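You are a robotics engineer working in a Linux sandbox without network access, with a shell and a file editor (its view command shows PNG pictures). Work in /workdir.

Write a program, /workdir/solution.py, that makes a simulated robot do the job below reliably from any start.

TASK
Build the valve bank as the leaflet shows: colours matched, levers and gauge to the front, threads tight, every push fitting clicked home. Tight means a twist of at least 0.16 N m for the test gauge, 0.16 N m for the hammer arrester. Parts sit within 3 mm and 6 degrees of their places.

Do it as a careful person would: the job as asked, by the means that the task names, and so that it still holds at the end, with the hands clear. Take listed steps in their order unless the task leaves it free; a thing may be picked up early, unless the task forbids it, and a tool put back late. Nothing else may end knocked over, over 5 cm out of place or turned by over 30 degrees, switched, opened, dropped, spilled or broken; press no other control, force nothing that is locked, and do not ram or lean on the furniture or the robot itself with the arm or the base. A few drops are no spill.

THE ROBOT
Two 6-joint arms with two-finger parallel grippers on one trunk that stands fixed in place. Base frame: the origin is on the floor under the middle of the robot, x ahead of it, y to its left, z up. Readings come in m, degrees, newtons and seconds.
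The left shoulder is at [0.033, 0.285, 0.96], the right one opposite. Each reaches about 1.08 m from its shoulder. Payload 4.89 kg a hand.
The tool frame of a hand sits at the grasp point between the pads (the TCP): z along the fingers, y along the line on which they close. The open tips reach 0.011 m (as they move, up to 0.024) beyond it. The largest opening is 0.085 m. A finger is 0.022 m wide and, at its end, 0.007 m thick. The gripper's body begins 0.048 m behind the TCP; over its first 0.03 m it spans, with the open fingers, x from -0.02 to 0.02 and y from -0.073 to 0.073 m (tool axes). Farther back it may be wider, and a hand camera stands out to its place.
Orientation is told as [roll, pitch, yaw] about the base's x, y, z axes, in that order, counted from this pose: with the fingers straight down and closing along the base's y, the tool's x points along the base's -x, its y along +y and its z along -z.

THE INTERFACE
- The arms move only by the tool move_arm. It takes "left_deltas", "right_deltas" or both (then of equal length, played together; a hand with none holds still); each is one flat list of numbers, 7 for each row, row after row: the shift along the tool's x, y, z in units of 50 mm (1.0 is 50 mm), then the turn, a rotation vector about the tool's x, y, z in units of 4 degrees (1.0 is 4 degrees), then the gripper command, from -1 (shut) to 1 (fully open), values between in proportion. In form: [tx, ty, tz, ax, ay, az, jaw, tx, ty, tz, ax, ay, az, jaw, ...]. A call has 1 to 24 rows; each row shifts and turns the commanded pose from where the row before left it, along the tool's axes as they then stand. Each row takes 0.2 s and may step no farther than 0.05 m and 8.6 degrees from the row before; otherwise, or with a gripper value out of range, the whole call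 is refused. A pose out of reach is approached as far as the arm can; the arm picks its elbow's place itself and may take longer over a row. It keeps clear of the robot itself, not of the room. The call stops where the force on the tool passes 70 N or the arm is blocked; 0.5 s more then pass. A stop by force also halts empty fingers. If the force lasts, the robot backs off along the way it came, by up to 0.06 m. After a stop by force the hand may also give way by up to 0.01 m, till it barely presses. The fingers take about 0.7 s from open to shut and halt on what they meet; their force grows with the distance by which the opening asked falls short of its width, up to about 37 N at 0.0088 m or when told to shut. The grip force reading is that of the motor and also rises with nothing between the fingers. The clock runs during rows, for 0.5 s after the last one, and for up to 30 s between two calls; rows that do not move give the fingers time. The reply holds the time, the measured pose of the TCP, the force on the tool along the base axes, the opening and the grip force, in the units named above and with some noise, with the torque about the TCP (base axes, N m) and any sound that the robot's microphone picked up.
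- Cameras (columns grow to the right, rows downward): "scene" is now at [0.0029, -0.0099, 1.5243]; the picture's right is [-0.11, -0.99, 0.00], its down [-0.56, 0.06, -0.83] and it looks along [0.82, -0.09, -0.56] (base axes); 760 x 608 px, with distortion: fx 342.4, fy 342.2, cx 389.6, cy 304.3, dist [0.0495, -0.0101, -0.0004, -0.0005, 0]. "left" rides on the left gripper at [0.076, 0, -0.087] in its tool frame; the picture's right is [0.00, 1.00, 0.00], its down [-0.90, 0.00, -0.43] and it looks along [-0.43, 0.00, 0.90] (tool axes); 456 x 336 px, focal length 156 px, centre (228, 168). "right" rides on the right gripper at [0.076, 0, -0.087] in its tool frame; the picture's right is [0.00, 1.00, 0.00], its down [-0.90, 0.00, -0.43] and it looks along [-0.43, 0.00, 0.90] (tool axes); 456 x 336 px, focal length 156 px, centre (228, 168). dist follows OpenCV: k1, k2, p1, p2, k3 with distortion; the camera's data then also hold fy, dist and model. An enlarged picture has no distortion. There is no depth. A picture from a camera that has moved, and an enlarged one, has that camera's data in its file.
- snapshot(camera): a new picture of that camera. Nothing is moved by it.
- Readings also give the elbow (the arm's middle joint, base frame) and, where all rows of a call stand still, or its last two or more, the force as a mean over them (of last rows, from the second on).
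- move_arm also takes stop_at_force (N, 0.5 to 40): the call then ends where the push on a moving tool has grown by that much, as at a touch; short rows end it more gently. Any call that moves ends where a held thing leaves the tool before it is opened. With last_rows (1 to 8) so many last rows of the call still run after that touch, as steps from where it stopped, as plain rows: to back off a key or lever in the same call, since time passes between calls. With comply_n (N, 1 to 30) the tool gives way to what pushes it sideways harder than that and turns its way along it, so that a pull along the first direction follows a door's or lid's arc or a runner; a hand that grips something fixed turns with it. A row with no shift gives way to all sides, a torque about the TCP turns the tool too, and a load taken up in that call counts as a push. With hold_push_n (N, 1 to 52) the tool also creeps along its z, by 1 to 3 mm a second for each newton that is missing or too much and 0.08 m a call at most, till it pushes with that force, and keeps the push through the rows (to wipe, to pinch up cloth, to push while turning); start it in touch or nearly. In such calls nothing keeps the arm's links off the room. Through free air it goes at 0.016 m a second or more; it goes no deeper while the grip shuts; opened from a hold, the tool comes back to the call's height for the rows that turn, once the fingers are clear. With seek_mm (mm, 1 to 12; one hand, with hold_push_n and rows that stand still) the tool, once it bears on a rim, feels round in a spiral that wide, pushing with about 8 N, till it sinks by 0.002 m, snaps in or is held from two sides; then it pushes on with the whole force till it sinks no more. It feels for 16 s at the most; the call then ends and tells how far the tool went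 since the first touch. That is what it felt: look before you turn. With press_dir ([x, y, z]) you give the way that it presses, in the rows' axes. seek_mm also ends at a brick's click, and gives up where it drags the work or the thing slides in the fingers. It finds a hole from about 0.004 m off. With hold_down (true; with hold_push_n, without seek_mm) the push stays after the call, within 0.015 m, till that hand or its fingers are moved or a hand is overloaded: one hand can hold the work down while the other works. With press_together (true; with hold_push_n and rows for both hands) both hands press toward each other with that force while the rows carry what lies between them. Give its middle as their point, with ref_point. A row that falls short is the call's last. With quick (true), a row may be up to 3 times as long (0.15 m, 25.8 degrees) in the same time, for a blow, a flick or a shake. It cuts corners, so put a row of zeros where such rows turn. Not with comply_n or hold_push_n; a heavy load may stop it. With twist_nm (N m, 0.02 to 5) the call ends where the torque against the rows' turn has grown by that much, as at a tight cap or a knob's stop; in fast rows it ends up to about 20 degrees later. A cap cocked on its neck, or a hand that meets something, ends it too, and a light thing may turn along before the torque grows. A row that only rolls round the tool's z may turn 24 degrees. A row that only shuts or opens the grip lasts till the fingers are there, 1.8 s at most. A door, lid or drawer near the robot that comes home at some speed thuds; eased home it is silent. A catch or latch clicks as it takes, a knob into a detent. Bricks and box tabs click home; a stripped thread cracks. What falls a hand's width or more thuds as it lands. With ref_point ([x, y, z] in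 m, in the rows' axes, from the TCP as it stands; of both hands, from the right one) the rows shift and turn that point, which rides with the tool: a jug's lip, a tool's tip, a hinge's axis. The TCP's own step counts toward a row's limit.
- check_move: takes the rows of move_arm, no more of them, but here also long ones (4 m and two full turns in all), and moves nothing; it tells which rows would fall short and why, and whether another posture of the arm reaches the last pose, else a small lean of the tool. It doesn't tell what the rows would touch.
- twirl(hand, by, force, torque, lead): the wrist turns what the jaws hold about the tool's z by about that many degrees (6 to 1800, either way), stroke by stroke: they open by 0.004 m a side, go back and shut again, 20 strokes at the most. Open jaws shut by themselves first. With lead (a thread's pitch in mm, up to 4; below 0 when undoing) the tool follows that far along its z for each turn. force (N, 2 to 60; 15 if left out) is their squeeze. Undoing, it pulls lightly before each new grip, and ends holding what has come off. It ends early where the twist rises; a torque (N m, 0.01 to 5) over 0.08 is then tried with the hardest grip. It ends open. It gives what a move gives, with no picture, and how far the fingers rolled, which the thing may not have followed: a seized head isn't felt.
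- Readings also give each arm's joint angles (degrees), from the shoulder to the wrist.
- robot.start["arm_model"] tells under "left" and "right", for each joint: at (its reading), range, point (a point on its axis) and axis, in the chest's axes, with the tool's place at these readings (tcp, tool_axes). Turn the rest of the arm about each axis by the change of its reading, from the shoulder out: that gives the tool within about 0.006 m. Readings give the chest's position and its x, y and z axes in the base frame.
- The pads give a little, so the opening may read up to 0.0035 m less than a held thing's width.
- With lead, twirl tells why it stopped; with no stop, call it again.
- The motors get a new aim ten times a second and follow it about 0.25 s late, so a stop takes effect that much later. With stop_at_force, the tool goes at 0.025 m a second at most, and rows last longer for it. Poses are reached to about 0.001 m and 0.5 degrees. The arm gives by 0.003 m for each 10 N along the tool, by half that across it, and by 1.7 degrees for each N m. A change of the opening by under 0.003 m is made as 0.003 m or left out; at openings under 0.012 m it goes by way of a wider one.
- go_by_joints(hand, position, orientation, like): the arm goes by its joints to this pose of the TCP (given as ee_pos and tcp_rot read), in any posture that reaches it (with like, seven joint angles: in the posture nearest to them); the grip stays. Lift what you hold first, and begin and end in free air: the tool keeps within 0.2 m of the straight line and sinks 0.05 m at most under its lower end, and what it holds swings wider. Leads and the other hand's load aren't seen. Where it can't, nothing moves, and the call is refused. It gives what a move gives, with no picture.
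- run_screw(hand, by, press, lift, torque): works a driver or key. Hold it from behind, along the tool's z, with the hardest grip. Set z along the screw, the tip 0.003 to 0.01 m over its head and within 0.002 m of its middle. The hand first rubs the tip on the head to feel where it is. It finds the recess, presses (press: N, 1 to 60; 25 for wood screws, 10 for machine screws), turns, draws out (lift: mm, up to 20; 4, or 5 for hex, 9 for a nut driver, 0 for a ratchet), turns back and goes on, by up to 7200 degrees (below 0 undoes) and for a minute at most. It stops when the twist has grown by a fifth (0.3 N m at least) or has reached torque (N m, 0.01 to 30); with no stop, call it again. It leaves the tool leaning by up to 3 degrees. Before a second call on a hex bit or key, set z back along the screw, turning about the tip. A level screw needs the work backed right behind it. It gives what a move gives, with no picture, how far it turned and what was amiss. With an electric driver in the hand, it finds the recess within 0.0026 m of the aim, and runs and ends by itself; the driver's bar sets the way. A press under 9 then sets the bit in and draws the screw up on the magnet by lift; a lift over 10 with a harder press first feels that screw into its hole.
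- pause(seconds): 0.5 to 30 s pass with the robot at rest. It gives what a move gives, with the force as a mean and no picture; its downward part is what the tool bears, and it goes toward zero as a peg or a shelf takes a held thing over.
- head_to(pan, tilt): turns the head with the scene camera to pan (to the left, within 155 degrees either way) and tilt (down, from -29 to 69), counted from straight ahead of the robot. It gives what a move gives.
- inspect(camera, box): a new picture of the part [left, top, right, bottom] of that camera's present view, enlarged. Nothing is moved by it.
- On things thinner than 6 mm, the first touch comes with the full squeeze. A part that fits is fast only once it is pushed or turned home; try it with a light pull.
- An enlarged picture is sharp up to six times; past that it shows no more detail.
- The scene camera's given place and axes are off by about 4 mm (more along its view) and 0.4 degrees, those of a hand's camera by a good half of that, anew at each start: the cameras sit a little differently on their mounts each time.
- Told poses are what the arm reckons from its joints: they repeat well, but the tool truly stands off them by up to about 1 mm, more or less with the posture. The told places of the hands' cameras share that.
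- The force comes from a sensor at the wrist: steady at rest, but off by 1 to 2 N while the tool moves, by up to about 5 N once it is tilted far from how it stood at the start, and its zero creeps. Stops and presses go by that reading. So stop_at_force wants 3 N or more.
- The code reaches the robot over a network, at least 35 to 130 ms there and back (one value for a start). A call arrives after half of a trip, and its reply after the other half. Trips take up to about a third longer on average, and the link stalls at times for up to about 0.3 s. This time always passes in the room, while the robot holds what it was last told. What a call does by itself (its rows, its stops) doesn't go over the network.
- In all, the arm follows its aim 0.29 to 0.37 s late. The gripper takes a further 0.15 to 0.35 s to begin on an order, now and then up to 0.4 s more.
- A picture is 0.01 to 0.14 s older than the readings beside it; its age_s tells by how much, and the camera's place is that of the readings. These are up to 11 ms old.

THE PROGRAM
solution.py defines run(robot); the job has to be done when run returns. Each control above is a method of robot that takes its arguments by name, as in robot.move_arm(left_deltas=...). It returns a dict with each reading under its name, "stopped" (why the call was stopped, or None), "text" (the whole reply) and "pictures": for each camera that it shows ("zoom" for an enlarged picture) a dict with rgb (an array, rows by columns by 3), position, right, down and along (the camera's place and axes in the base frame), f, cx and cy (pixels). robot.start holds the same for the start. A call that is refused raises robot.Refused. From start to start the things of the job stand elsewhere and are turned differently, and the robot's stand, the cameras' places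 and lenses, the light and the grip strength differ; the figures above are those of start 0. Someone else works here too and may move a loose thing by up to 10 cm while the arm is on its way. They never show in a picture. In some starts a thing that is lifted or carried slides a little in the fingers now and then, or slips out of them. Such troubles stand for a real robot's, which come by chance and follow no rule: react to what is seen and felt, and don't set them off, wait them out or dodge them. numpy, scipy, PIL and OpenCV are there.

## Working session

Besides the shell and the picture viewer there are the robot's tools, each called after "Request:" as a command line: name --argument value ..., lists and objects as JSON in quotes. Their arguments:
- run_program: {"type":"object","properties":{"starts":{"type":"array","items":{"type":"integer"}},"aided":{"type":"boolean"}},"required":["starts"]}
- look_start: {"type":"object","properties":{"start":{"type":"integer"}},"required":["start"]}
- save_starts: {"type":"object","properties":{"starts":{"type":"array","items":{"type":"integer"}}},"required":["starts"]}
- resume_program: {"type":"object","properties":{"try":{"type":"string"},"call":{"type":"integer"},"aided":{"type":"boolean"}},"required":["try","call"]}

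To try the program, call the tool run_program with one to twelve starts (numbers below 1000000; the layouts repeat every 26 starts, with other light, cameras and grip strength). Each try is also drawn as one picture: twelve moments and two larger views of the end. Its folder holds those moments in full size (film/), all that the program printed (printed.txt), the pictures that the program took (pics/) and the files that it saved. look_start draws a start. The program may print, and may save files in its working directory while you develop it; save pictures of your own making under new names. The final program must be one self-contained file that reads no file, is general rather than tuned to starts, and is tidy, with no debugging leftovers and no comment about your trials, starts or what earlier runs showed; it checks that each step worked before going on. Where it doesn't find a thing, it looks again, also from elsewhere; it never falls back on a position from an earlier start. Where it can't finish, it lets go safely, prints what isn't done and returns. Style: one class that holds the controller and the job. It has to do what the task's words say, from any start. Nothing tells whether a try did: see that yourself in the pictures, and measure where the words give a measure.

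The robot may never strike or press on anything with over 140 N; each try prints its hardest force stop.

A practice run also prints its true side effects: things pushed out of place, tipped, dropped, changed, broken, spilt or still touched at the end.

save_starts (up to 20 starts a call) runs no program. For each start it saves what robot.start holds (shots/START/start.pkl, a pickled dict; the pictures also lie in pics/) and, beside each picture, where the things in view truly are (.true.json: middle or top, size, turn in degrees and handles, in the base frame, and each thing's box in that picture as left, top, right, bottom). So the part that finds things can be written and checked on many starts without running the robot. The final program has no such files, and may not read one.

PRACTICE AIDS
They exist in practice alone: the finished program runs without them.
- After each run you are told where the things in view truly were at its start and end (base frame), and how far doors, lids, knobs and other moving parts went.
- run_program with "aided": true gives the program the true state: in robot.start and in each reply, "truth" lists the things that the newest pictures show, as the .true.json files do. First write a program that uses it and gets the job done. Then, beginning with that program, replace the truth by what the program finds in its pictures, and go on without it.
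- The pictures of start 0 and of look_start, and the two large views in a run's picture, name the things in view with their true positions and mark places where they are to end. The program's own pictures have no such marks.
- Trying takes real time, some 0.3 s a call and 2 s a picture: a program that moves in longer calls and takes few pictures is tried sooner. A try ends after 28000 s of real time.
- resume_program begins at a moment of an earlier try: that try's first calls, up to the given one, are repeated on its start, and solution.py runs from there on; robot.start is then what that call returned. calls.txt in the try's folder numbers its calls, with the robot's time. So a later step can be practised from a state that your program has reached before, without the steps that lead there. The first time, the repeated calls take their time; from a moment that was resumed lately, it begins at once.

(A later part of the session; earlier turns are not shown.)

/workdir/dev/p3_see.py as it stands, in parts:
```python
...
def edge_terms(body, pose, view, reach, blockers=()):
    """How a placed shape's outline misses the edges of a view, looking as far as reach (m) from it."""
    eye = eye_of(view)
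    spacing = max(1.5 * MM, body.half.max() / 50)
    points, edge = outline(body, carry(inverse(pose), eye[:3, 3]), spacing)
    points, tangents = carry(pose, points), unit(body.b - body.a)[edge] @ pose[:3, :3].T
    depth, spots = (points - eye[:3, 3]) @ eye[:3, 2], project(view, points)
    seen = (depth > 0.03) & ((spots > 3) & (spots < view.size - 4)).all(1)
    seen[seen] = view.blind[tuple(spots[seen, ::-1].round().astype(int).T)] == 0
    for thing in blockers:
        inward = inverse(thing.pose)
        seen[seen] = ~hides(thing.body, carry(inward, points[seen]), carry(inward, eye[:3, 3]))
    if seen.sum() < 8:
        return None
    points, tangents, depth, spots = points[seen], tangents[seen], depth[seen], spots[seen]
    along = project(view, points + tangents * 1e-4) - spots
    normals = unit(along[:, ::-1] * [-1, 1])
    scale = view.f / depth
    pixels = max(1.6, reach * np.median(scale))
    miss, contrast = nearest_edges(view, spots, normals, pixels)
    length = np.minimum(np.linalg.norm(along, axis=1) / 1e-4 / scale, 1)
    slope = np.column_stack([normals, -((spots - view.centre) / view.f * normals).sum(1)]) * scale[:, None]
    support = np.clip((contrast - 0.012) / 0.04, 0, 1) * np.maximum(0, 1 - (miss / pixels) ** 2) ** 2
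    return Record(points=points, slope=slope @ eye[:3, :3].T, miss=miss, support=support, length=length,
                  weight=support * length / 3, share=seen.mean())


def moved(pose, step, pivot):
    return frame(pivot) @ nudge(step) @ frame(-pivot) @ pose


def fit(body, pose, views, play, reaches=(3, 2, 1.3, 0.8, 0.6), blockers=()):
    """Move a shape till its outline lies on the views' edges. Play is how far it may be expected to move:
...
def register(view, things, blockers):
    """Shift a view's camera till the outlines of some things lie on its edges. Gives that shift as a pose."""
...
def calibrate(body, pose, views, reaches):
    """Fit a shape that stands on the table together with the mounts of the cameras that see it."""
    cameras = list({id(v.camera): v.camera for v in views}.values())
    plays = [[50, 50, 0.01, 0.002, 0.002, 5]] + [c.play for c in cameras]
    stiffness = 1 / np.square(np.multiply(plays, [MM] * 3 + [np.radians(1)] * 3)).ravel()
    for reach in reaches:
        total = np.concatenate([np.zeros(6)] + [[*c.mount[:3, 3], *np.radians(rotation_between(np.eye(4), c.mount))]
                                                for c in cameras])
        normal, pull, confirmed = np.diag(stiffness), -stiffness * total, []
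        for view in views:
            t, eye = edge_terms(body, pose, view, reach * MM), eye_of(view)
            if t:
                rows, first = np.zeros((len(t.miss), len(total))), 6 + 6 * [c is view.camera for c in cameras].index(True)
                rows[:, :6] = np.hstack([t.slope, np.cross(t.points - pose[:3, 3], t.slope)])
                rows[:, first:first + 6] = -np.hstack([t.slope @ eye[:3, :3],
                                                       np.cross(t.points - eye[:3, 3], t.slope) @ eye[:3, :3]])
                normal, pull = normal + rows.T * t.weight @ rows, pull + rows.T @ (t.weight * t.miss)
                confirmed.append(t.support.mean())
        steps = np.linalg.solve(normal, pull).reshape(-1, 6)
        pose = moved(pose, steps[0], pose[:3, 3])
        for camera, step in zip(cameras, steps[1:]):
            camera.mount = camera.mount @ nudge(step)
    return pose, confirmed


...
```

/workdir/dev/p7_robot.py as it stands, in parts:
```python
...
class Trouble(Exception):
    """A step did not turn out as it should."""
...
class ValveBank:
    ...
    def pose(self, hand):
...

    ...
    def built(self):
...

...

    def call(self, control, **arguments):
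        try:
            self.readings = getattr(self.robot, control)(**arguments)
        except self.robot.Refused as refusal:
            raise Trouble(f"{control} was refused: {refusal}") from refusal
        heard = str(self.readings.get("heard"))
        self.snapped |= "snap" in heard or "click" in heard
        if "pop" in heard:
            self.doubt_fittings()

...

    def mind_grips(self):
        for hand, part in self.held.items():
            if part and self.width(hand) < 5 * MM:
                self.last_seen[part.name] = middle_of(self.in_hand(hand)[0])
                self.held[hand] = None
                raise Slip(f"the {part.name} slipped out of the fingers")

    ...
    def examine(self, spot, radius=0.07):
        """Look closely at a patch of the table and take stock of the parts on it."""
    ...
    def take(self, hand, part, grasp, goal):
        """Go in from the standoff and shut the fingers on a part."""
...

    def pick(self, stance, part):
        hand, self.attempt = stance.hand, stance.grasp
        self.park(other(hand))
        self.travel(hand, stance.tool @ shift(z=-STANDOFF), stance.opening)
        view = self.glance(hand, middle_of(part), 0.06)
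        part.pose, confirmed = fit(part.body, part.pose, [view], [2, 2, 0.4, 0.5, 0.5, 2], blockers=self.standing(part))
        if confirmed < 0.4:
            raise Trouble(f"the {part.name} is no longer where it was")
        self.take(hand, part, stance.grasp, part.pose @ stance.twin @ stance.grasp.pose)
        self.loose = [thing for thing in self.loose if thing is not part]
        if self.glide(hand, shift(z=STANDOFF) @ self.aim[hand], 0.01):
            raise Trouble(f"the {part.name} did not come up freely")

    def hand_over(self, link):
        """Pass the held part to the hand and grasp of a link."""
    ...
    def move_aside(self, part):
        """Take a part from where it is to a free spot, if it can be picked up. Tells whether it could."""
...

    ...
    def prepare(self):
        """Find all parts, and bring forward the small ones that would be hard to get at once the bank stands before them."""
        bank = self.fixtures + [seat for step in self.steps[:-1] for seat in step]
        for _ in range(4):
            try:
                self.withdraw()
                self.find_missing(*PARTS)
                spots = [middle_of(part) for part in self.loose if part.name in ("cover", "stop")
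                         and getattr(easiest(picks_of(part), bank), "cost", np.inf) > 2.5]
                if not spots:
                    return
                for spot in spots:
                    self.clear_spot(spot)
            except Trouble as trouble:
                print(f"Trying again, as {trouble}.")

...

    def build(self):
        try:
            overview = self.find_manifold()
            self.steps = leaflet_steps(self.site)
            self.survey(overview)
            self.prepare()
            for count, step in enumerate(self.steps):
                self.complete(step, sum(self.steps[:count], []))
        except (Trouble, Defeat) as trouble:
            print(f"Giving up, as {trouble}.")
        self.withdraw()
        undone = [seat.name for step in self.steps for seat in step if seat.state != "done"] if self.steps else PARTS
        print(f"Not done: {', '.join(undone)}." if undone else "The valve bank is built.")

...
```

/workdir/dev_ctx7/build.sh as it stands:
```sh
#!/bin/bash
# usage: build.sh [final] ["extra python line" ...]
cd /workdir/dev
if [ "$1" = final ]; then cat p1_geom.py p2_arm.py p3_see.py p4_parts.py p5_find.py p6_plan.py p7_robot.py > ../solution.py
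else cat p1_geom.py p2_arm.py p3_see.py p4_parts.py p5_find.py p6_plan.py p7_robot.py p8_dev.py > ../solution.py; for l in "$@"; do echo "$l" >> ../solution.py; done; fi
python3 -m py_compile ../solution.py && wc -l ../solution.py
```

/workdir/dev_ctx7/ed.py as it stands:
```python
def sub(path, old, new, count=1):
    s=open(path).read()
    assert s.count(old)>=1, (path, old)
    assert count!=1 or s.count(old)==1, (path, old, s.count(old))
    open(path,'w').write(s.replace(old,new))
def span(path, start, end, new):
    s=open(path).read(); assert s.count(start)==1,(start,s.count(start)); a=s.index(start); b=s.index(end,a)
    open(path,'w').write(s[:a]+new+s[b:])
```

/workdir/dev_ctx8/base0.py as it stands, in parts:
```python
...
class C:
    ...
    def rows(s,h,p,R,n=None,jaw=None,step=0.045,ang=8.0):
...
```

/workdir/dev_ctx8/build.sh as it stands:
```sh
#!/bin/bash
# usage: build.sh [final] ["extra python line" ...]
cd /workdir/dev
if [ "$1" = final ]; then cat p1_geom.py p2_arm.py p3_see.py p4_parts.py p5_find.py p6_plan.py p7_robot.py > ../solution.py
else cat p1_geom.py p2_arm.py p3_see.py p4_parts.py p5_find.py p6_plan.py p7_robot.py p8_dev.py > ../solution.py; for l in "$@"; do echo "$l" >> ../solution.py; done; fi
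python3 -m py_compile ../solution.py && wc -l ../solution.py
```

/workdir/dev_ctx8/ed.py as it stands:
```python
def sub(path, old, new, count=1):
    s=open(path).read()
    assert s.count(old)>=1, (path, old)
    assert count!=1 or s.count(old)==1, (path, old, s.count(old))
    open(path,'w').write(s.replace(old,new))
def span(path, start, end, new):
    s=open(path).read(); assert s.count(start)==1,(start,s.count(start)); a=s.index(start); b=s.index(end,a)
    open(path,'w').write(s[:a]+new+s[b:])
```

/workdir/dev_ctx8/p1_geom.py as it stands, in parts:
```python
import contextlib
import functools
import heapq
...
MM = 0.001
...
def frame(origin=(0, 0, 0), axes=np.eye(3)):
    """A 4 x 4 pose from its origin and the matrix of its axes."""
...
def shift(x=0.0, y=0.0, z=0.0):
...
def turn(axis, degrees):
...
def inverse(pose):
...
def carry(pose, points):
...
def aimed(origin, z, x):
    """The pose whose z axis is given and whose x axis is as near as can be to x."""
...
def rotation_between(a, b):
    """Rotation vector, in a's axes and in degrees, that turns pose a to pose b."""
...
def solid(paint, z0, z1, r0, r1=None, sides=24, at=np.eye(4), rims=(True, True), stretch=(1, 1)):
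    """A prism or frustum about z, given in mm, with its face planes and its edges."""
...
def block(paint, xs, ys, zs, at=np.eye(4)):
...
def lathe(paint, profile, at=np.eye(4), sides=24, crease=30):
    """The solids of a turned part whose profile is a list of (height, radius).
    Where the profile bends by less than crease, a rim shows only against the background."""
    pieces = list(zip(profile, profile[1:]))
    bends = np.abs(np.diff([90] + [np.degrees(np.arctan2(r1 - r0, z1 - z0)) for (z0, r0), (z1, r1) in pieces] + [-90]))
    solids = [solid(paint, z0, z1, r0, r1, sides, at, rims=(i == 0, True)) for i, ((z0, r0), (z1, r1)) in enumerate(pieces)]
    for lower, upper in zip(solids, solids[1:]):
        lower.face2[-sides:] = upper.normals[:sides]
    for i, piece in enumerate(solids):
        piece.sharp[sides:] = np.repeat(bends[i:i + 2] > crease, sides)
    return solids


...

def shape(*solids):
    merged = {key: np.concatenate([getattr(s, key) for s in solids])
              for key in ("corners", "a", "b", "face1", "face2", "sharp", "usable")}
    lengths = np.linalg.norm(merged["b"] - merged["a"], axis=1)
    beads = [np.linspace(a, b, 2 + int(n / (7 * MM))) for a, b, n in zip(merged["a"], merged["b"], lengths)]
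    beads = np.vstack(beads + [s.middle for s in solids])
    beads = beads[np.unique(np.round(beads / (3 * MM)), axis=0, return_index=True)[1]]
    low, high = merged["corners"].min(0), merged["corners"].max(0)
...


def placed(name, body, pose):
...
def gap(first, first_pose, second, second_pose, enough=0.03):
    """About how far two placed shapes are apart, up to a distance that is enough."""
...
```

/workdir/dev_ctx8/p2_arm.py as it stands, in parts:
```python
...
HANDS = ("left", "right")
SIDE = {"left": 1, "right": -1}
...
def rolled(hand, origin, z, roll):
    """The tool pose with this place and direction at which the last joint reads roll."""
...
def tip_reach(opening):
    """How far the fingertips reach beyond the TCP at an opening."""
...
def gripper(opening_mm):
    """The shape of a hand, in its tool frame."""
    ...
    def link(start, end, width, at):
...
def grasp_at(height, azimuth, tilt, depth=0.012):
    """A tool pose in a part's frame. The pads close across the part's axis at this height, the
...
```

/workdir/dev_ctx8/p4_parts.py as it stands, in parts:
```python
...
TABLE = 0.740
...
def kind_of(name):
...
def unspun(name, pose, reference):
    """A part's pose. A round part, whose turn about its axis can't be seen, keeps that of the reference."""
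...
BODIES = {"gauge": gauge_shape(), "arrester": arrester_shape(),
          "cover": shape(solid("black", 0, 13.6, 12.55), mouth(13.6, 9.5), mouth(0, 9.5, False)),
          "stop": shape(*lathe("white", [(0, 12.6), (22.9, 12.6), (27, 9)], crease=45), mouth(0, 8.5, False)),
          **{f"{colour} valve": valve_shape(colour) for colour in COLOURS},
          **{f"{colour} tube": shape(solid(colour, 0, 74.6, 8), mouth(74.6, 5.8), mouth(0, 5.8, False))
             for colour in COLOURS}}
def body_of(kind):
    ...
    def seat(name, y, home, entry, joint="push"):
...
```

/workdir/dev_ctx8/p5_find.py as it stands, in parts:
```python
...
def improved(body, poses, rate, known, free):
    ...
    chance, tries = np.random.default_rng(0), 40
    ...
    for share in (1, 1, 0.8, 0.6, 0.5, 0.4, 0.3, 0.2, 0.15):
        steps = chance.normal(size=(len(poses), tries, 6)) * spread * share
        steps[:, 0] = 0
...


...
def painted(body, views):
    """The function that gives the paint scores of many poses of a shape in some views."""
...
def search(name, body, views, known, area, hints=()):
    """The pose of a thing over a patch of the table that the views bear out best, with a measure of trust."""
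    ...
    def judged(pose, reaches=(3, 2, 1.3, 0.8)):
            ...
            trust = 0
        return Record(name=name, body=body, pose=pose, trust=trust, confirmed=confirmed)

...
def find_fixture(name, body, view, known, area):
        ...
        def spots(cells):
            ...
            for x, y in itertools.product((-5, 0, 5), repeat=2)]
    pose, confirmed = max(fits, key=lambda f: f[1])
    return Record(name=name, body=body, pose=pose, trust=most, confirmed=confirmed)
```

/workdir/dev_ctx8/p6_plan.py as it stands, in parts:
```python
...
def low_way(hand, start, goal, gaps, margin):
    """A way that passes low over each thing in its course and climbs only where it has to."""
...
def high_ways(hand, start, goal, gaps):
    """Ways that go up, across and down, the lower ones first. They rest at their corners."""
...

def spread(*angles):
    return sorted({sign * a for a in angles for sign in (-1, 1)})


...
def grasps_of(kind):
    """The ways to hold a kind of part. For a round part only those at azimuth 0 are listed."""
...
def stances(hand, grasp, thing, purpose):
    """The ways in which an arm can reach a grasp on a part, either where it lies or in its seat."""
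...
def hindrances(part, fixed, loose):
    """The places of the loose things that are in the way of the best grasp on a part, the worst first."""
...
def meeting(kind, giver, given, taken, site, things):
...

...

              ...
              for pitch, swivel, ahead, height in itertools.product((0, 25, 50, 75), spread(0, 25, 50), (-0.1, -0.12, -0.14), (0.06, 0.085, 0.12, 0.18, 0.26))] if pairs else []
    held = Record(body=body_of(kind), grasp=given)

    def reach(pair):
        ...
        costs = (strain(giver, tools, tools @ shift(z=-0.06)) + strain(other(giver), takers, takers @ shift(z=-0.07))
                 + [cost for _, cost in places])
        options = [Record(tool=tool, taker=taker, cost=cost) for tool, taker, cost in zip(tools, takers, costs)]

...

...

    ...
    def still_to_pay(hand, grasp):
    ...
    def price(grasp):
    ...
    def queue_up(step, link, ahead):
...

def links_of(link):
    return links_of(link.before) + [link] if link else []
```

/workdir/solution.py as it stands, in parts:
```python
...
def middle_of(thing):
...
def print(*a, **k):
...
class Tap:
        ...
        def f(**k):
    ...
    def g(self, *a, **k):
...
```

```bash
cd /workdir/runs; grep -B7 "FREE\|BOUND" 039_start179/log.txt | cut -c1-140; grep -n "found\|TROUBLE" 036_start176/log.txt | sed -n '1p;14,40p' | cut -c1-260; cd ../dev; python3 sheet.py ../runs/036_start176 3 0465 0467 0476 0478
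```

```text
[ 649 1222.5]    !! stopped in row 3 (right hand): the force on the tool changed by as much as was asked; the commanded pose now l | heard N
[ 649 1223.6]    touch d[ 0.24 -0.27 59.15] r[ 0.13 -0.02 -0.08] F [-0.7  0.   0.9]
[ 650 1224.5]      d[0. 0. 0.] r[0. 0. 0.] F [-0.8  0.5  0.4] M [-0.03, -0.18, -0.04] w 0.0248
[ 651 1225.3]      d[0.2 0.2 0.9] r[ 0.07 -0.07  0.  ] F [-0.4 -0.3  0.1] M [0.07, -0.13, -0.03] w 0.0248
[ 652 1226.2]      d[ 0.  -0.1  1.7] r[ 0.07 -0.07  0.  ] F [-0.6 -0.1 -0.2] M [0.04, -0.16, -0.03] w 0.0248
[ 653 1227.1]      d[ 0.  -0.1  1.6] r[0. 0. 0.] F [-0.4 -0.6 -0.2] M [0.11, -0.14, -0.02] w 0.0248
[ 654 1227.9]      d[0.2 0.1 2.8] r[0. 0. 0.] F [ 0.1 -0.4 -0.3] M [0.1, -0.08, -0.03] w 0.0248
[ 654 1227.9]    FREE
3:[  17   21.8]  found (10s of 18) [cover@[709, -23, 747]t0 tr1.58, yellow valve@[836, 309, 782]t0 tr1.58, cover@[792, -299, 747]t0 tr1.56, cover@[709, -205, 747]t0 tr1.53, red valve@[904, 321, 782]t0 tr1.48, green tube@[754, 395, 791]t0 tr1.43, stop@[847, -50
468:[ 472  913.0]      TROUBLE the fingers did not shut properly on the cover
472:[ 476  921.0]      found (0s of 1) [cover@[709, -206, 747]t0 tr1.49]
478:[ 481  932.2]      TROUBLE the fingers met something at the cover
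482:[ 485  940.1]      found (0s of 1) [cover@[889, -181, 747]t0 tr1.45]
508:[ 507  978.1]      found (0s of 1) []
510:[ 514  983.6]      found (0s of 1) [cover@[732, -233, 747]t0 tr1.55]
512:[ 518  995.7]        found (1s of 2) [cover@[732, -233, 747]t0 tr1.40, cover@[709, -206, 747]t0 tr1.33]
514:[ 522 1003.7]      found (1s of 2) [cover@[732, -233, 747]t0 tr1.45, cover@[709, -205, 747]t0 tr1.38]
540:[ 544 1048.4]      found (0s of 1) [cover@[709, -206, 747]t0 tr1.47]
566:[ 566 1092.1]      found (0s of 1) [stop@[848, -506, 754]t0 tr1.20]
576:[ 574 1108.9]    TROUBLE the stop slipped out of the fingers
579:[ 581 1114.8]      found (0s of 1) [stop@[843, -420, 752]t90 tr1.04]
581:[ 585 1126.0]        found (0s of 1) [stop@[843, -421, 752]t90 tr1.21]
583:[ 589 1134.6]      found (1s of 2) [stop@[654, -159, 754]t0 tr1.25, stop@[655, -99, 754]t0 tr1.22]
614:[ 617 1188.0]      found (1s of 2) [stop@[649, -33, 754]t0 tr1.19, stop@[655, -99, 754]t0 tr1.08]
644:[ 644 1231.6]      found (1s of 1) [stop@[843, -421, 753]t91 tr1.24]
680:[ 681 1334.7]      found (0s of 1) [stop@[655, -99, 754]t0 tr1.27]
```

View /workdir/pics/m.png

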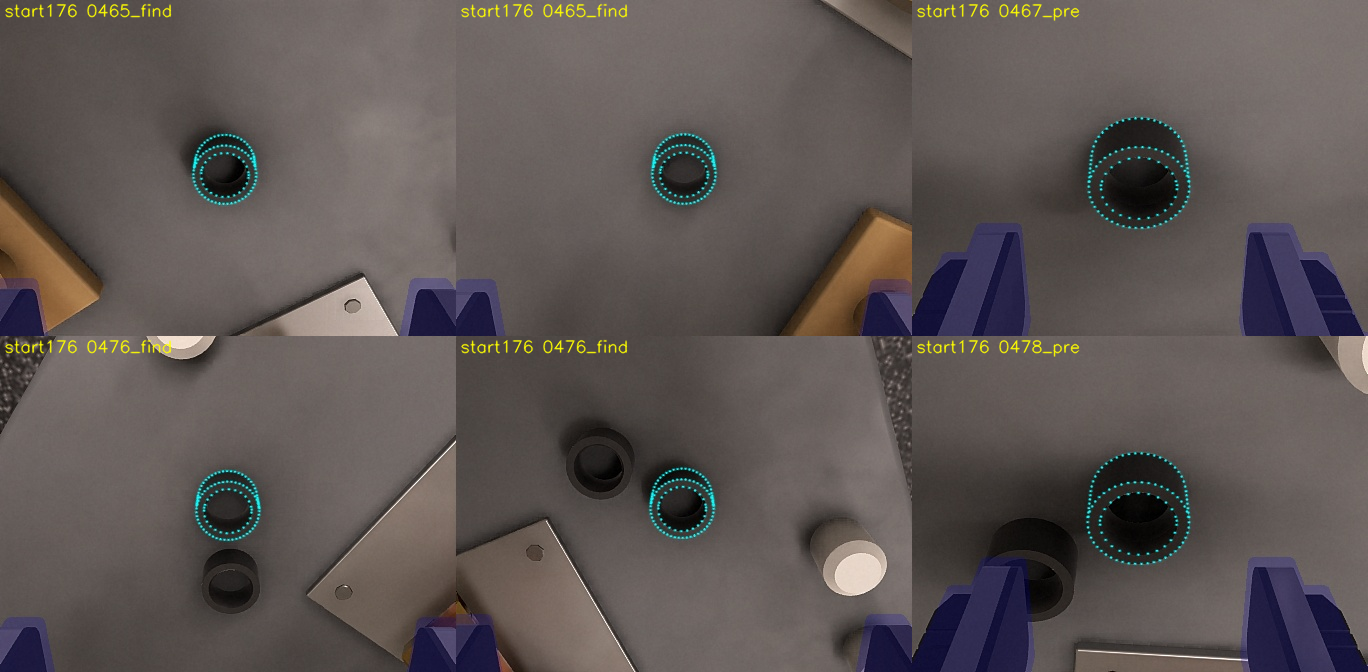

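```bash
cd /workdir/dev; cat > /tmp/e.py <<'E'
import sys; sys.path.insert(0,'/workdir/dev')
from ed import *
P='p7_robot.py'
sub(P,'''        if confirmed < 0.4:
            raise Trouble(f"the {part.name} is no longer where it was")
        self.take(hand, part, stance.grasp, part.pose @ stance.twin @ stance.grasp.pose)
''','''        try:
            if confirmed < 0.4:
                raise Trouble(f"the {part.name} is no longer where it was")
            self.take(hand, part, stance.grasp, part.pose @ stance.twin @ stance.grasp.pose)
        except Trouble:
            self.examine(middle_of(part))
            raise
''')
E
python3 /tmp/e.py; ./build.sh final; python3 -m pyflakes ../solution.py; python3 -m black --version; python3 -m pycodestyle --version; for f in p[1-7]*.py; do awk -v f=$f 'length>120{print f":"NR": "$0}' $f; done
```

```text
1908 ../solution.py
p1_geom.py:119:     solids = [solid(paint, z0, z1, r0, r1, sides, at, rims=(i == 0, True)) for i, ((z0, r0), (z1, r1)) in enumerate(pieces)]
p2_arm.py:21:     """The elbow-up posture for a tool pose, or for each of many. Its slack is how far (degrees) it is from any limit."""
p3_see.py:131:         step = np.linalg.solve(rows.T * weight @ rows + np.diag(stiffness), rows.T @ (weight * miss) - stiffness * total)
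p3_see.py:140:         terms = [edge_terms(t.body, t.pose, view, reach * MM, [b for b in things + blockers if b is not t]) for t in things]
p3_see.py:159:                 rows, first = np.zeros((len(t.miss), len(total))), 6 + 6 * [c is view.camera for c in cameras].index(True)
p3_see.py:181:         seen = max((fit(body, g, [view], [30, 30, 10, 0.3, 0.3, 1], (6, 4, 3, 2)) for g in guesses), key=lambda f: f[1])[0]
p4_parts.py:70: LEAFLET = shape(block("paper", (0, 2), (-212, 212), (0, 302), turn(Y, 30)), block("foot", (2, 190), (-212, 212), (0, 1)))
p5_find.py:20:         view.colour = tone.max(2), np.hypot(reddish, yellowish), (np.degrees(np.arctan2(yellowish, reddish)) + 60) % 360 - 60
p5_find.py:100:         return [(pose, round_about) for pose in (upright, upside_down, *(turn(Y, 90) @ turn(Z, r) for r in (111, -111)))]
p5_find.py:102:         return [(turn(Y, tilt) @ turn(Z, roll), round_about) for tilt, roll in ((90, 180), (90, 0), (66, 90), (66, -90), (0, 0))]
p5_find.py:155:         patch = cv2.resize(np.maximum(layer, 0) ** 2 * allowed, None, fx=1 / shrink, fy=1 / shrink, interpolation=cv2.INTER_AREA)
p5_find.py:156:         patch = cv2.GaussianBlur(patch, (0, 0), blur / shrink) - 0.7 * cv2.GaussianBlur(patch, (0, 0), 3 * blur / shrink)
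p5_find.py:176:     spread = np.array([7 * MM, 7 * MM, 5 * MM * free, 0.22 * free, 0.22 * free, 0.2]) * min(1, 0.05 / body.half.max()) ** np.repeat([-0.5, 0.7], 3)
p5_find.py:223:     guesses += [moved(seat.pose, [0, 0, 0, *np.radians(lean) * heading(way)], pivot) for lean in (2.5, 5) for way in range(0, 360, 45)]
p5_find.py:227:     return unspun(seat.name, pose, seat.pose) if confirmed + 0.5 * painted(seat.body, views)(pose[None])[0] > 0.55 else None
p5_find.py:237:     return np.hypot(*(carry(pose, top) - carry(seat.pose, top))[:2]) > 1.5 * MM or abs(rotation_between(seat.pose, pose)[2]) > 3.5
p5_find.py:259:         overlap = -min([gap(t.body, t.pose, body, pose, 0) for t in near if t.name not in ("rack", "holder")], default=0)
p5_find.py:282:             best[name] = search(name, BODIES[name], views, known + found, area, [t.pose for t in hints if t.name == name])
p6_plan.py:45:         rises.append(next((up for up in least + np.arange(0, 0.3, 0.01) if gaps(shift(z=up) @ pose).min() >= margin), least))
p6_plan.py:63:     for rise, first, last, inward in itertools.product((0, 0.03, 0.06, 0.1, 0.14, 0.19, 0.25, 0.32), leaving, arriving, (0, 0.5, 1.2)):
p6_plan.py:74:         for path in itertools.chain([low_way(hand, start, goal, gaps, margin)] if held else [], high_ways(hand, start, goal, gaps)):
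p6_plan.py:90:             options.append((tilt / 30 + distance * 12 + abs(roll - 70) / 50, rolled(hand, spot - distance * z, z, side * roll)))
p6_plan.py:107:     """Grasps as grasp_at gives them, with heights in mm, moved aside along the closing line and then by each of before."""
p6_plan.py:119:         pose = grasp_at((floor + inset * slant) * MM, 0, tilt, tip_reach(width * MM)) @ shift(x=np.sign(tilt) * (inset - 11) * MM)
p6_plan.py:137:         along, across = [a + b for a in (0, 180) for b in (-18, 0, 18)], [a + b for a in (90, 270) for b in (-20, 0, 20)]
p6_plan.py:155:     return [g for g in grasps if all(gap(gripper(round(g.width / MM) + 4), g.pose @ shift(z=-back), body_of(kind), np.eye(4), 0) == 0
p6_plan.py:201:     return [Record(hand=hand, grasp=grasp, twin=twin, tool=tool, cost=cost, back=-tool[:3, 2] if purpose == "pick" else Z)
p6_plan.py:248:         poses = np.array([frame(spots[spot]) @ turn(Z, h) @ frame(-carry(rest, part.body.middle)) @ rest for h in headings])
p6_plan.py:271:     places = [(shift(site[0] + ahead, 0, TABLE + height) @ turn(Y, -pitch) @ turn(Z, swivel), 20 * (height - 0.06 - ahead - 0.1))
p6_plan.py:272:               for pitch, swivel, ahead, height in itertools.product((0, 25, 50, 75), spread(0, 25, 50), (-0.1, -0.12, -0.14), (0.06, 0.085, 0.12, 0.18, 0.26))] if pairs else []
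p6_plan.py:276:         inner = aimed(carry(inverse(given.pose), [0, 0, 0.03]), Z + pair.relative[:3, 2] + 0.01 * X, Z - pair.relative[:3, 2])
p6_plan.py:342:                     queue_up("meet", Record(hand=taker, grasp=grasp, cost=link.cost + toll + price(grasp), before=link.giver),
p7_robot.py:229:         bare = carry(self.site, [(x, y, 0) for x in (-0.16, -0.13, -0.1, -0.08, 0.09, 0.11) for y in np.arange(-0.45, 0.2, 0.01)])
p7_robot.py:323:         """Make a view agree with the bank on where it is, leaving out some unsure parts. Gives the shift that this took."""
p7_robot.py:324:         return register(view, self.fixtures[:1] + [seat for seat in self.built() if all(seat is not part for part in unsure)], unsure)
p7_robot.py:347:         self.held[hand] = Record(name=part.name, body=part.body, grasp=Record(pose=grasp.pose, width=grasp.width, cost=0))
p7_robot.py:411:         if not self.move_aside(part) and not any(map(self.clear_spot, hindrances(part, self.fixtures + self.built(), self.loose))):
p7_robot.py:441:             if np.hypot(*(self.last_seen[seat.name] - seat.pose[:3, 3])[:2]) < 0.02:  # it may have dropped into its seat
p7_robot.py:524:         """Take hold again of a part that sits in this pose, to screw it tight or to bring it upright and its front to the front."""
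p7_robot.py:526:         options = [s for hand in HANDS for grasp in grasps_of(kind_of(seat.name)) for s in stances(hand, grasp, seen, purpose)]
p7_robot.py:571:         """Find all parts, and bring forward the small ones that would be hard to get at once the bank stands before them."""
python3.13: No module named pyflakes
python3.13: No module named black
python3.13: No module named pycodestyle
```

```bash
cd /workdir/dev; cp -r /workdir/dev /workdir/dev_ctx9_pretidy; cat > /tmp/e.py <<'E'
import sys; sys.path.insert(0,'/workdir/dev')
from ed import *
P='p1_geom.py'
sub(P,'import contextlib\n','''"""Builds the valve bank: gauge, arrester, valves, tubes, collet covers and end stops, in the leaflet's order.

Each thing is known by its shape. The head finds the parts by their colours, and the hands' cameras then fit the
shapes to the edges in their pictures. For each part a chain of grasps is planned from where it lies to its seat.
The part is measured in the fingers, pushed on till it clicks or screwed in till it is tight, and looked at again.
"""

import contextlib
''')
sub(P,'''    bends = np.abs(np.diff([90] + [np.degrees(np.arctan2(r1 - r0, z1 - z0)) for (z0, r0), (z1, r1) in pieces] + [-90]))
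    solids = [solid(paint, z0, z1, r0, r1, sides, at, rims=(i == 0, True)) for i, ((z0, r0), (z1, r1)) in enumerate(pieces)]
''','''    slopes = [np.degrees(np.arctan2(r1 - r0, z1 - z0)) for (z0, r0), (z1, r1) in pieces]
    bends = np.abs(np.diff([90, *slopes, -90]))
    solids = [solid(paint, z0, z1, r0, r1, sides, at, rims=(i == 0, True))
              for i, ((z0, r0), (z1, r1)) in enumerate(pieces)]
''')
sub(P,'''def shape(*solids):
''','''def shape(*solids):
    """A body made of solids, with all their edges and planes and with beads strung along the edges."""
''')
P='p2_arm.py'
sub(P,'''or for each of many. Its slack is how far (degrees) it is from any limit."""''','''or for each of many.
    Its slack is how far (degrees) it is from any limit."""''')
P='p3_see.py'
sub(P,'''        step = np.linalg.solve(rows.T * weight @ rows + np.diag(stiffness), rows.T @ (weight * miss) - stiffness * total)
''','''        normal, pull = rows.T * weight @ rows + np.diag(stiffness), rows.T @ (weight * miss) - stiffness * total
        step = np.linalg.solve(normal, pull)
''')
sub(P,'''        terms = [edge_terms(t.body, t.pose, view, reach * MM, [b for b in things + blockers if b is not t]) for t in things]
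''','''        terms = [edge_terms(t.body, t.pose, view, reach * MM, [b for b in things + blockers if b is not t])
                 for t in things]
''')
sub(P,'''                rows, first = np.zeros((len(t.miss), len(total))), 6 + 6 * [c is view.camera for c in cameras].index(True)
''','''                rows = np.zeros((len(t.miss), len(total)))
                first = 6 + 6 * [c is view.camera for c in cameras].index(True)
''')
sub(P,'''        seen = max((fit(body, g, [view], [30, 30, 10, 0.3, 0.3, 1], (6, 4, 3, 2)) for g in guesses), key=lambda f: f[1])[0]
''','''        fits = [fit(body, guess, [view], [30, 30, 10, 0.3, 0.3, 1], (6, 4, 3, 2)) for guess in guesses]
        seen = max(fits, key=lambda f: f[1])[0]
''')
sub(P,'''                  weight=support * length / 3, share=seen.mean())''','''                  weight=support * length / 3)''')
sub(P,'''    """Fit a shape that stands on the table together with the mounts of the cameras that see it."""''','''    """Fit a shape that stands on the table together with the mounts of the cameras that see it.
    Gives its pose and, for each view, the share of its outline that is confirmed."""''')
sub(P,'''def moved(pose, step, pivot):
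''','''def moved(pose, step, pivot):
    """A pose after a small shift and turn about a pivot."""
''')
P='p4_parts.py'
sub(P,'''turn(Y, 30)), block("foot"''','''turn(Y, 30)),
                block("foot"''')
P='p5_find.py'
sub(P,'''        view.colour = tone.max(2), np.hypot(reddish, yellowish), (np.degrees(np.arctan2(yellowish, reddish)) + 60) % 360 - 60
''','''        hue = (np.degrees(np.arctan2(yellowish, reddish)) + 60) % 360 - 60
        view.colour = tone.max(2), np.hypot(reddish, yellowish), hue
''')
sub(P,'''        return [(pose, round_about) for pose in (upright, upside_down, *(turn(Y, 90) @ turn(Z, r) for r in (111, -111)))]
''','''        lying = [turn(Y, 90) @ turn(Z, roll) for roll in (111, -111)]
        return [(pose, round_about) for pose in (upright, upside_down, *lying)]
''')
sub(P,'''        return [(turn(Y, tilt) @ turn(Z, roll), round_about) for tilt, roll in ((90, 180), (90, 0), (66, 90), (66, -90), (0, 0))]
''','''        return [(turn(Y, tilt) @ turn(Z, roll), round_about)
                for tilt, roll in ((90, 180), (90, 0), (66, 90), (66, -90), (0, 0))]
''')
sub(P,'''        patch = cv2.resize(np.maximum(layer, 0) ** 2 * allowed, None, fx=1 / shrink, fy=1 / shrink, interpolation=cv2.INTER_AREA)
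        patch = cv2.GaussianBlur(patch, (0, 0), blur / shrink) - 0.7 * cv2.GaussianBlur(patch, (0, 0), 3 * blur / shrink)
''','''        patch = cv2.resize(np.maximum(layer, 0) ** 2 * allowed, None, fx=1 / shrink, fy=1 / shrink,
                           interpolation=cv2.INTER_AREA)
        near, far = (cv2.GaussianBlur(patch, (0, 0), times * blur / shrink) for times in (1, 3))
        patch = near - 0.7 * far
''')
sub(P,'''    spread = np.array([7 * MM, 7 * MM, 5 * MM * free, 0.22 * free, 0.22 * free, 0.2]) * min(1, 0.05 / body.half.max()) ** np.repeat([-0.5, 0.7], 3)
''','''    scatter = np.array([7 * MM, 7 * MM, 5 * MM * free, 0.22 * free, 0.22 * free, 0.2])
    scatter *= min(1, 0.05 / body.half.max()) ** np.repeat([-0.5, 0.7], 3)
''')
sub(P,'* spread * share','* scatter * share')
sub(P,'''pivot) for lean in (2.5, 5) for way in range(0, 360, 45)]''','''pivot)
                for lean in (2.5, 5) for way in range(0, 360, 45)]''')
sub(P,'''    return unspun(seat.name, pose, seat.pose) if confirmed + 0.5 * painted(seat.body, views)(pose[None])[0] > 0.55 else None
''','''    trust = confirmed + 0.5 * painted(seat.body, views)(pose[None])[0]
    return unspun(seat.name, pose, seat.pose) if trust > 0.55 else None
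''')
sub(P,'''    return np.hypot(*(carry(pose, top) - carry(seat.pose, top))[:2]) > 1.5 * MM or abs(rotation_between(seat.pose, pose)[2]) > 3.5
''','''    aside = np.hypot(*(carry(pose, top) - carry(seat.pose, top))[:2])
    return aside > 1.5 * MM or abs(rotation_between(seat.pose, pose)[2]) > 3.5
''')
sub(P,'''        overlap = -min([gap(t.body, t.pose, body, pose, 0) for t in near if t.name not in ("rack", "holder")], default=0)
''','''        overlap = -min([0] + [gap(t.body, t.pose, body, pose, 0) for t in near if t.name not in ("rack", "holder")])
''')
sub(P,'''            best[name] = search(name, BODIES[name], views, known + found, area, [t.pose for t in hints if t.name == name])
''','''            expected = [t.pose for t in hints if t.name == name]
            best[name] = search(name, BODIES[name], views, known + found, area, expected)
''')
sub(P,'Record(name=name, body=body, pose=pose, trust=trust, confirmed=confirmed)','Record(name=name, body=body, pose=pose, trust=trust)')
sub(P,'''    pose, confirmed = max(fits, key=lambda f: f[1])
    return Record(name=name, body=body, pose=pose, trust=most, confirmed=confirmed)''','''    return placed(name, body, max(fits, key=lambda f: f[1])[0])''')
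P='p6_plan.py'
sub(P,'''        rises.append(next((up for up in least + np.arange(0, 0.3, 0.01) if gaps(shift(z=up) @ pose).min() >= margin), least))
''','''        clear = (up for up in least + np.arange(0, 0.3, 0.01) if gaps(shift(z=up) @ pose).min() >= margin)
        rises.append(next(clear, least))
''')
sub(P,'''    for rise, first, last, inward in itertools.product((0, 0.03, 0.06, 0.1, 0.14, 0.19, 0.25, 0.32), leaving, arriving, (0, 0.5, 1.2)):
''','''    rises = 0, 0.03, 0.06, 0.1, 0.14, 0.19, 0.25, 0.32
    for rise, first, last, inward in itertools.product(rises, leaving, arriving, (0, 0.5, 1.2)):
''')
sub(P,'''        for path in itertools.chain([low_way(hand, start, goal, gaps, margin)] if held else [], high_ways(hand, start, goal, gaps)):
''','''        low_ways = [low_way(hand, start, goal, gaps, margin)] if held else []
        for path in itertools.chain(low_ways, high_ways(hand, start, goal, gaps)):
''')
sub(P,'''            options.append((tilt / 30 + distance * 12 + abs(roll - 70) / 50, rolled(hand, spot - distance * z, z, side * roll)))
''','''            cost = tilt / 30 + distance * 12 + abs(roll - 70) / 50
            options.append((cost, rolled(hand, spot - distance * z, z, side * roll)))
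''')
sub(P,'''with heights in mm, moved aside along the closing line and then by each of before."""''','''with width and heights in mm,
    moved aside along the closing line and then by each of before."""''')
sub(P,'''        pose = grasp_at((floor + inset * slant) * MM, 0, tilt, tip_reach(width * MM)) @ shift(x=np.sign(tilt) * (inset - 11) * MM)
        grasps.append(Record(pose=pose, width=width * MM, cost=0))
''','''        pose = grasp_at((floor + inset * slant) * MM, 0, tilt, tip_reach(width * MM))
        grasps.append(Record(pose=pose @ shift(x=np.sign(tilt) * (inset - 11) * MM), width=width * MM, cost=0))
''')
sub(P,'''def spread(*angles):
''','''def spread(*angles):
    """Some angles, each to either side."""
''')
sub(P,'''        along, across = [a + b for a in (0, 180) for b in (-18, 0, 18)], [a + b for a in (90, 270) for b in (-20, 0, 20)]
''','''        along = [a + b for a in (0, 180) for b in (-18, 0, 18)]
        across = [a + b for a in (90, 270) for b in (-20, 0, 20)]
''')
sub(P,'''    return [g for g in grasps if all(gap(gripper(round(g.width / MM) + 4), g.pose @ shift(z=-back), body_of(kind), np.eye(4), 0) == 0
                                     for back in (0, 0.012, 0.024))]
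''','''    return [g for g in grasps
            if all(gap(gripper(round(g.width / MM) + 4), g.pose @ shift(z=-back), body_of(kind), np.eye(4), 0) == 0
                   for back in (0, 0.012, 0.024))]
''')
sub(P,'''tool=tool, cost=cost, back=-tool[:3, 2] if purpose == "pick" else Z)
''','''tool=tool, cost=cost,
                   back=-tool[:3, 2] if purpose == "pick" else Z)
''')
sub(P,'''        poses = np.array([frame(spots[spot]) @ turn(Z, h) @ frame(-carry(rest, part.body.middle)) @ rest for h in headings])
''','''        centred = frame(-carry(rest, part.body.middle)) @ rest
        poses = np.array([frame(spots[spot]) @ turn(Z, h) @ centred for h in headings])
''')
span(P,'''    places = [(shift(site[0] + ahead''','''    held = Record(body=body_of(kind), grasp=given)''','''    if not pairs:
        return None
    choices = list(itertools.product((0, 25, 50, 75), spread(0, 25, 50), (-0.1, -0.12, -0.14),
                                     (0.06, 0.085, 0.12, 0.18, 0.26)))
    places = np.array([shift(site[0] + ahead, 0, TABLE + height) @ turn(Y, -pitch) @ turn(Z, swivel)
                       for pitch, swivel, ahead, height in choices])
    place_costs = [20 * (height - ahead - 0.16) for _, _, ahead, height in choices]
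''')
sub(P,'''        inner = aimed(carry(inverse(given.pose), [0, 0, 0.03]), Z + pair.relative[:3, 2] + 0.01 * X, Z - pair.relative[:3, 2])
        tools = np.array([p for p, _ in places]) @ aimed(np.zeros(3), -Z, -SIDE[giver] * Y) @ inverse(inner)
''','''        facing = pair.relative[:3, 2]
        inner = aimed(carry(inverse(given.pose), [0, 0, 0.03]), Z + facing + 0.01 * X, Z - facing)
        tools = places @ aimed(np.zeros(3), -Z, -SIDE[giver] * Y) @ inverse(inner)
''')
sub(P,'''                 + [cost for _, cost in places])''','''                 + place_costs)''')
sub(P,'''                    queue_up("meet", Record(hand=taker, grasp=grasp, cost=link.cost + toll + price(grasp), before=link.giver),
                             still_to_pay(taker, grasp))
''','''                    taking = Record(hand=taker, grasp=grasp, cost=link.cost + toll + price(grasp), before=link.giver)
                    queue_up("meet", taking, still_to_pay(taker, grasp))
''')
sub(P,'''def links_of(link):
''','''def links_of(link):
    """The links of a chain, from the first to this one."""
''')
P='p7_robot.py'
sub(P,'''        bare = carry(self.site, [(x, y, 0) for x in (-0.16, -0.13, -0.1, -0.08, 0.09, 0.11) for y in np.arange(-0.45, 0.2, 0.01)])
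''','''        bare = carry(self.site, [(x, y, 0) for x in (-0.16, -0.13, -0.1, -0.08, 0.09, 0.11)
                                 for y in np.arange(-0.45, 0.2, 0.01)])
''')
sub(P,'''leaving out some unsure parts. Gives the shift that this took."""
        return register(view, self.fixtures[:1] + [seat for seat in self.built() if all(seat is not part for part in unsure)], unsure)
''','''leaving out some unsure parts.
        Gives the shift that this took."""
        sure = [seat for seat in self.built() if all(seat is not part for part in unsure)]
        return register(view, self.fixtures[:1] + sure, unsure)
''')
sub(P,'''        self.held[hand] = Record(name=part.name, body=part.body, grasp=Record(pose=grasp.pose, width=grasp.width, cost=0))
''','''        self.held[hand] = Record(name=part.name, body=part.body,
                                 grasp=Record(pose=grasp.pose, width=grasp.width, cost=0))
''')
sub(P,'''        if not self.move_aside(part) and not any(map(self.clear_spot, hindrances(part, self.fixtures + self.built(), self.loose))):
            raise Trouble(f"the {seat.name} can't be picked up")
''','''        if not self.move_aside(part):
            if not any(map(self.clear_spot, hindrances(part, self.fixtures + self.built(), self.loose))):
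                raise Trouble(f"the {seat.name} can't be picked up")
''')
sub(P,'''[:2]) < 0.02:  # it may have dropped into its seat
                seat.state = "set"
''','''[:2]) < 0.02:
                seat.state = "set"  # it may have dropped into its seat
''')
sub(P,'''that sits in this pose, to screw it tight or''','''that sits in this pose,
        to screw it tight or''')
sub(P,'''        options = [s for hand in HANDS for grasp in grasps_of(kind_of(seat.name)) for s in stances(hand, grasp, seen, purpose)]
''','''        grasps = grasps_of(kind_of(seat.name))
        options = [s for hand in HANDS for grasp in grasps for s in stances(hand, grasp, seen, purpose)]
''')
sub(P,'''"""Find all parts, and bring forward the small ones that would be hard to get at once the bank stands before them."""''','''"""Find all parts, and bring forward the small ones that would be
        hard to get at once the bank stands before them."""''')
sub(P,'''    def call(self, control, **arguments):
''','''    def call(self, control, **arguments):
        """Use a control of the robot, keep its readings and listen to the fittings."""
''')
sub(P,'''    def mind_grips(self):
''','''    def mind_grips(self):
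        """Notice if fingers that should hold a part have shut on nothing."""
''')
sub(P,'''    def pick(self, stance, part):
''','''    def pick(self, stance, part):
        """Go to a loose part, look once more that it is there, grasp it and lift it."""
''')
sub(P,'''    def build(self):
''','''    def build(self):
        """Do the whole job, and tell what is not done."""
''')
E
python3 /tmp/e.py; ./build.sh final; awk 'length>120' ../solution.py; grep -n "\.share\|\.confirmed\|\.trust" p[1-7]*.py | cut -c1-140; cat > /tmp/unused.py <<'E'
import ast,re,collections
src=open('/workdir/solution.py').read(); T=ast.parse(src)
names=collections.Counter([n.id for n in ast.walk(T) if isinstance(n,ast.Name) and isinstance(n.ctx,ast.Load)]+[n.attr for n in ast.walk(T) if isinstance(n,ast.Attribute) and isinstance(n.ctx,ast.Load)])
for n in ast.walk(T):
    if isinstance(n,(ast.FunctionDef,ast.ClassDef)) and not names[n.name]: print('unused def',n.name)
    if isinstance(n,ast.FunctionDef):
        loads={m.id for m in ast.walk(n) if isinstance(m,ast.Name) and isinstance(m.ctx,ast.Load)}
        for m in ast.walk(n):
            if isinstance(m,ast.Name) and isinstance(m.ctx,ast.Store) and m.id not in loads and m.id!='_': print('unused var',n.name,m.id)
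        for a in n.args.args:
            if a.arg not in loads and a.arg!='self': print('unused arg',n.name,a.arg)
    if isinstance(n,ast.Call) and getattr(n.func,'id','')=='Record':
        for k in n.keywords:
            if k.arg and not names[k.arg] and f'"{k.arg}"' not in src: print('unused field',k.arg)
for n in T.body:
    if isinstance(n,ast.Assign):
        for m in ast.walk(n.targets[0]):
            if isinstance(m,ast.Name) and not names[m.id]: print('unused const',m.id)
E
python3 /tmp/unused.py
```

```text
1964 ../solution.py
p5_find.py:279:    best = max(results, key=lambda result: result.trust, default=None)
p5_find.py:282:        best = max([best] + [judged(pose) for pose in others], key=lambda result: result.trust)
p5_find.py:293:        part = max(filter(None, best.values()), key=lambda t: t.trust, default=None)
p5_find.py:294:        if part is None or part.trust < least:
p7_robot.py:214:            if rough and rough.trust > 0.5 and self.calibrate_cameras(overview, rough.pose, height):
unused def run
unused def __init__
```

```bash
cd /workdir && wc -l solution.py && python3 -c "import ast,sys; ast.parse(open('solution.py').read()); print('ok')" && ls runs | tail -5 && grep -n "^class \|^def " solution.py | head -100
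```

```text
1964 solution.py
ok
036_start178
036_start179
037_start179
038_start179
039_start179
25:def unit(v):
30:def dot(a, b):
34:def frame(origin=(0, 0, 0), axes=np.eye(3)):
41:def shift(x=0.0, y=0.0, z=0.0):
45:def turn(axis, degrees):
49:def nudge(step):
54:def inverse(pose):
58:def carry(pose, points):
62:def aimed(origin, z, x):
69:def heading(degrees):
73:def angle(a, b):
77:def rotation_between(a, b):
82:def blend(a, b, share):
88:def differ(a, b, distance, degrees):
95:def solid(paint, z0, z1, r0, r1=None, sides=24, at=np.eye(4), rims=(True, True), stretch=(1, 1)):
115:def block(paint, xs, ys, zs, at=np.eye(4)):
121:def lathe(paint, profile, at=np.eye(4), sides=24, crease=30):
136:def mouth(z, radius, up=True, at=np.eye(4)):
142:def shape(*solids):
156:def placed(name, body, pose):
160:def middle_of(thing):
164:def hides(body, points, eye):
178:def outline(body, eye, spacing):
191:def clearance(body, points):
197:def gap(first, first_pose, second, second_pose, enough=0.03):
220:def other(hand):
224:def shoulder(hand):
228:def posture(hand, pose):
250:def rolled(hand, origin, z, roll):
256:def route(hand, start, goal, pace=0.04, swing=7.5):
270:def line(start, goal, pace=0.04, swing=7.5):
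277:def tip_reach(opening):
283:def gripper(opening_mm):
304:def arm_spheres(hand, pose):
312:def grasp_at(height, azimuth, tilt, depth=0.012):
320:def joined(pictures):
334:def told_pose(picture):
339:def make_view(picture, camera):
349:def eye_of(view):
353:def project(view, points):
358:def tones_at(view, points):
365:def on_level(view, pixel, height):
372:def shade(mask, view, solids, pose, margin=1):
384:def nearest_edges(view, spots, normals, reach):
403:def edge_terms(body, pose, view, reach, blockers=()):
430:def moved(pose, step, pivot):
435:def fit(body, pose, views, play, reaches=(3, 2, 1.3, 0.8, 0.6), blockers=()):
453:def register(view, things, blockers):
465:def calibrate(body, pose, views, reaches):
492:def calibrate_roughly(body, pose, views):
519:def kind_of(name):
523:def has_front(name):
527:def unspun(name, pose, reference):
532:def end_for_end(body):
536:def manifold_shape():
553:def valve_shape(colour):
560:def gauge_shape():
567:def arrester_shape():
588:def body_of(kind):
592:def leaflet_steps(site):
619:def paint_map(view, paint):
633:def globe(count):
643:def skin_of(body):
670:def unexplained(view, paints, known):
685:def paint_scores(body, poses, views, maps, worth=1):
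698:def resting_poses(name):
714:def ground(points, known):
726:def grounded(body, poses, known, leeway):
734:def unsunk(thing, known):
741:def level_mask(view, corners):
748:def paint_patches(name, body, view, layers, allowed):
774:def laid_at(body, rest, headings, pixel, mark, view, known):
782:def improved(body, poses, rate, known, free):
799:def alike(body, first, second, within=4 * MM):
806:def likeliest_turns(body, pose, rate):
812:def painted(body, views):
818:def refit(name, pose, views, play, blockers=()):
829:def seated_pose(seat, views, blockers):
842:def is_proud(seat, pose):
846:def is_askew(seat, pose):
853:def search(name, body, views, known, area, hints=()):
890:def find_parts(names, views, known, area, hints=(), least=0.5):
908:def find_fixture(name, body, view, known, area):
945:def room(hand, pose, opening, things, held=None, enough=0.012):
962:def crowding(gaps):
967:def strain(hand, *poses):
973:def low_way(hand, start, goal, gaps, margin):
990:def high_ways(hand, start, goal, gaps):
1005:def way_to(hand, start, goal, opening, things, held=None):
1019:def lookouts(hand, mount, spot, things):
1044:def family(width, cost, heights, azimuths, tilts, depths=(0.016,), before=(np.eye(4),), aside=0):
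1052:def low_grasps(width, floor):
1063:def spread(*angles):
1069:def grasps_of(kind):
1102:def symmetries(kind, step):
1110:def cheapest(options, extra, count):
1122:def wound(seat, tool, degrees):
1127:def stances(hand, grasp, thing, purpose):
1148:def picks_of(part):
1152:def tightness(stance, things):
```

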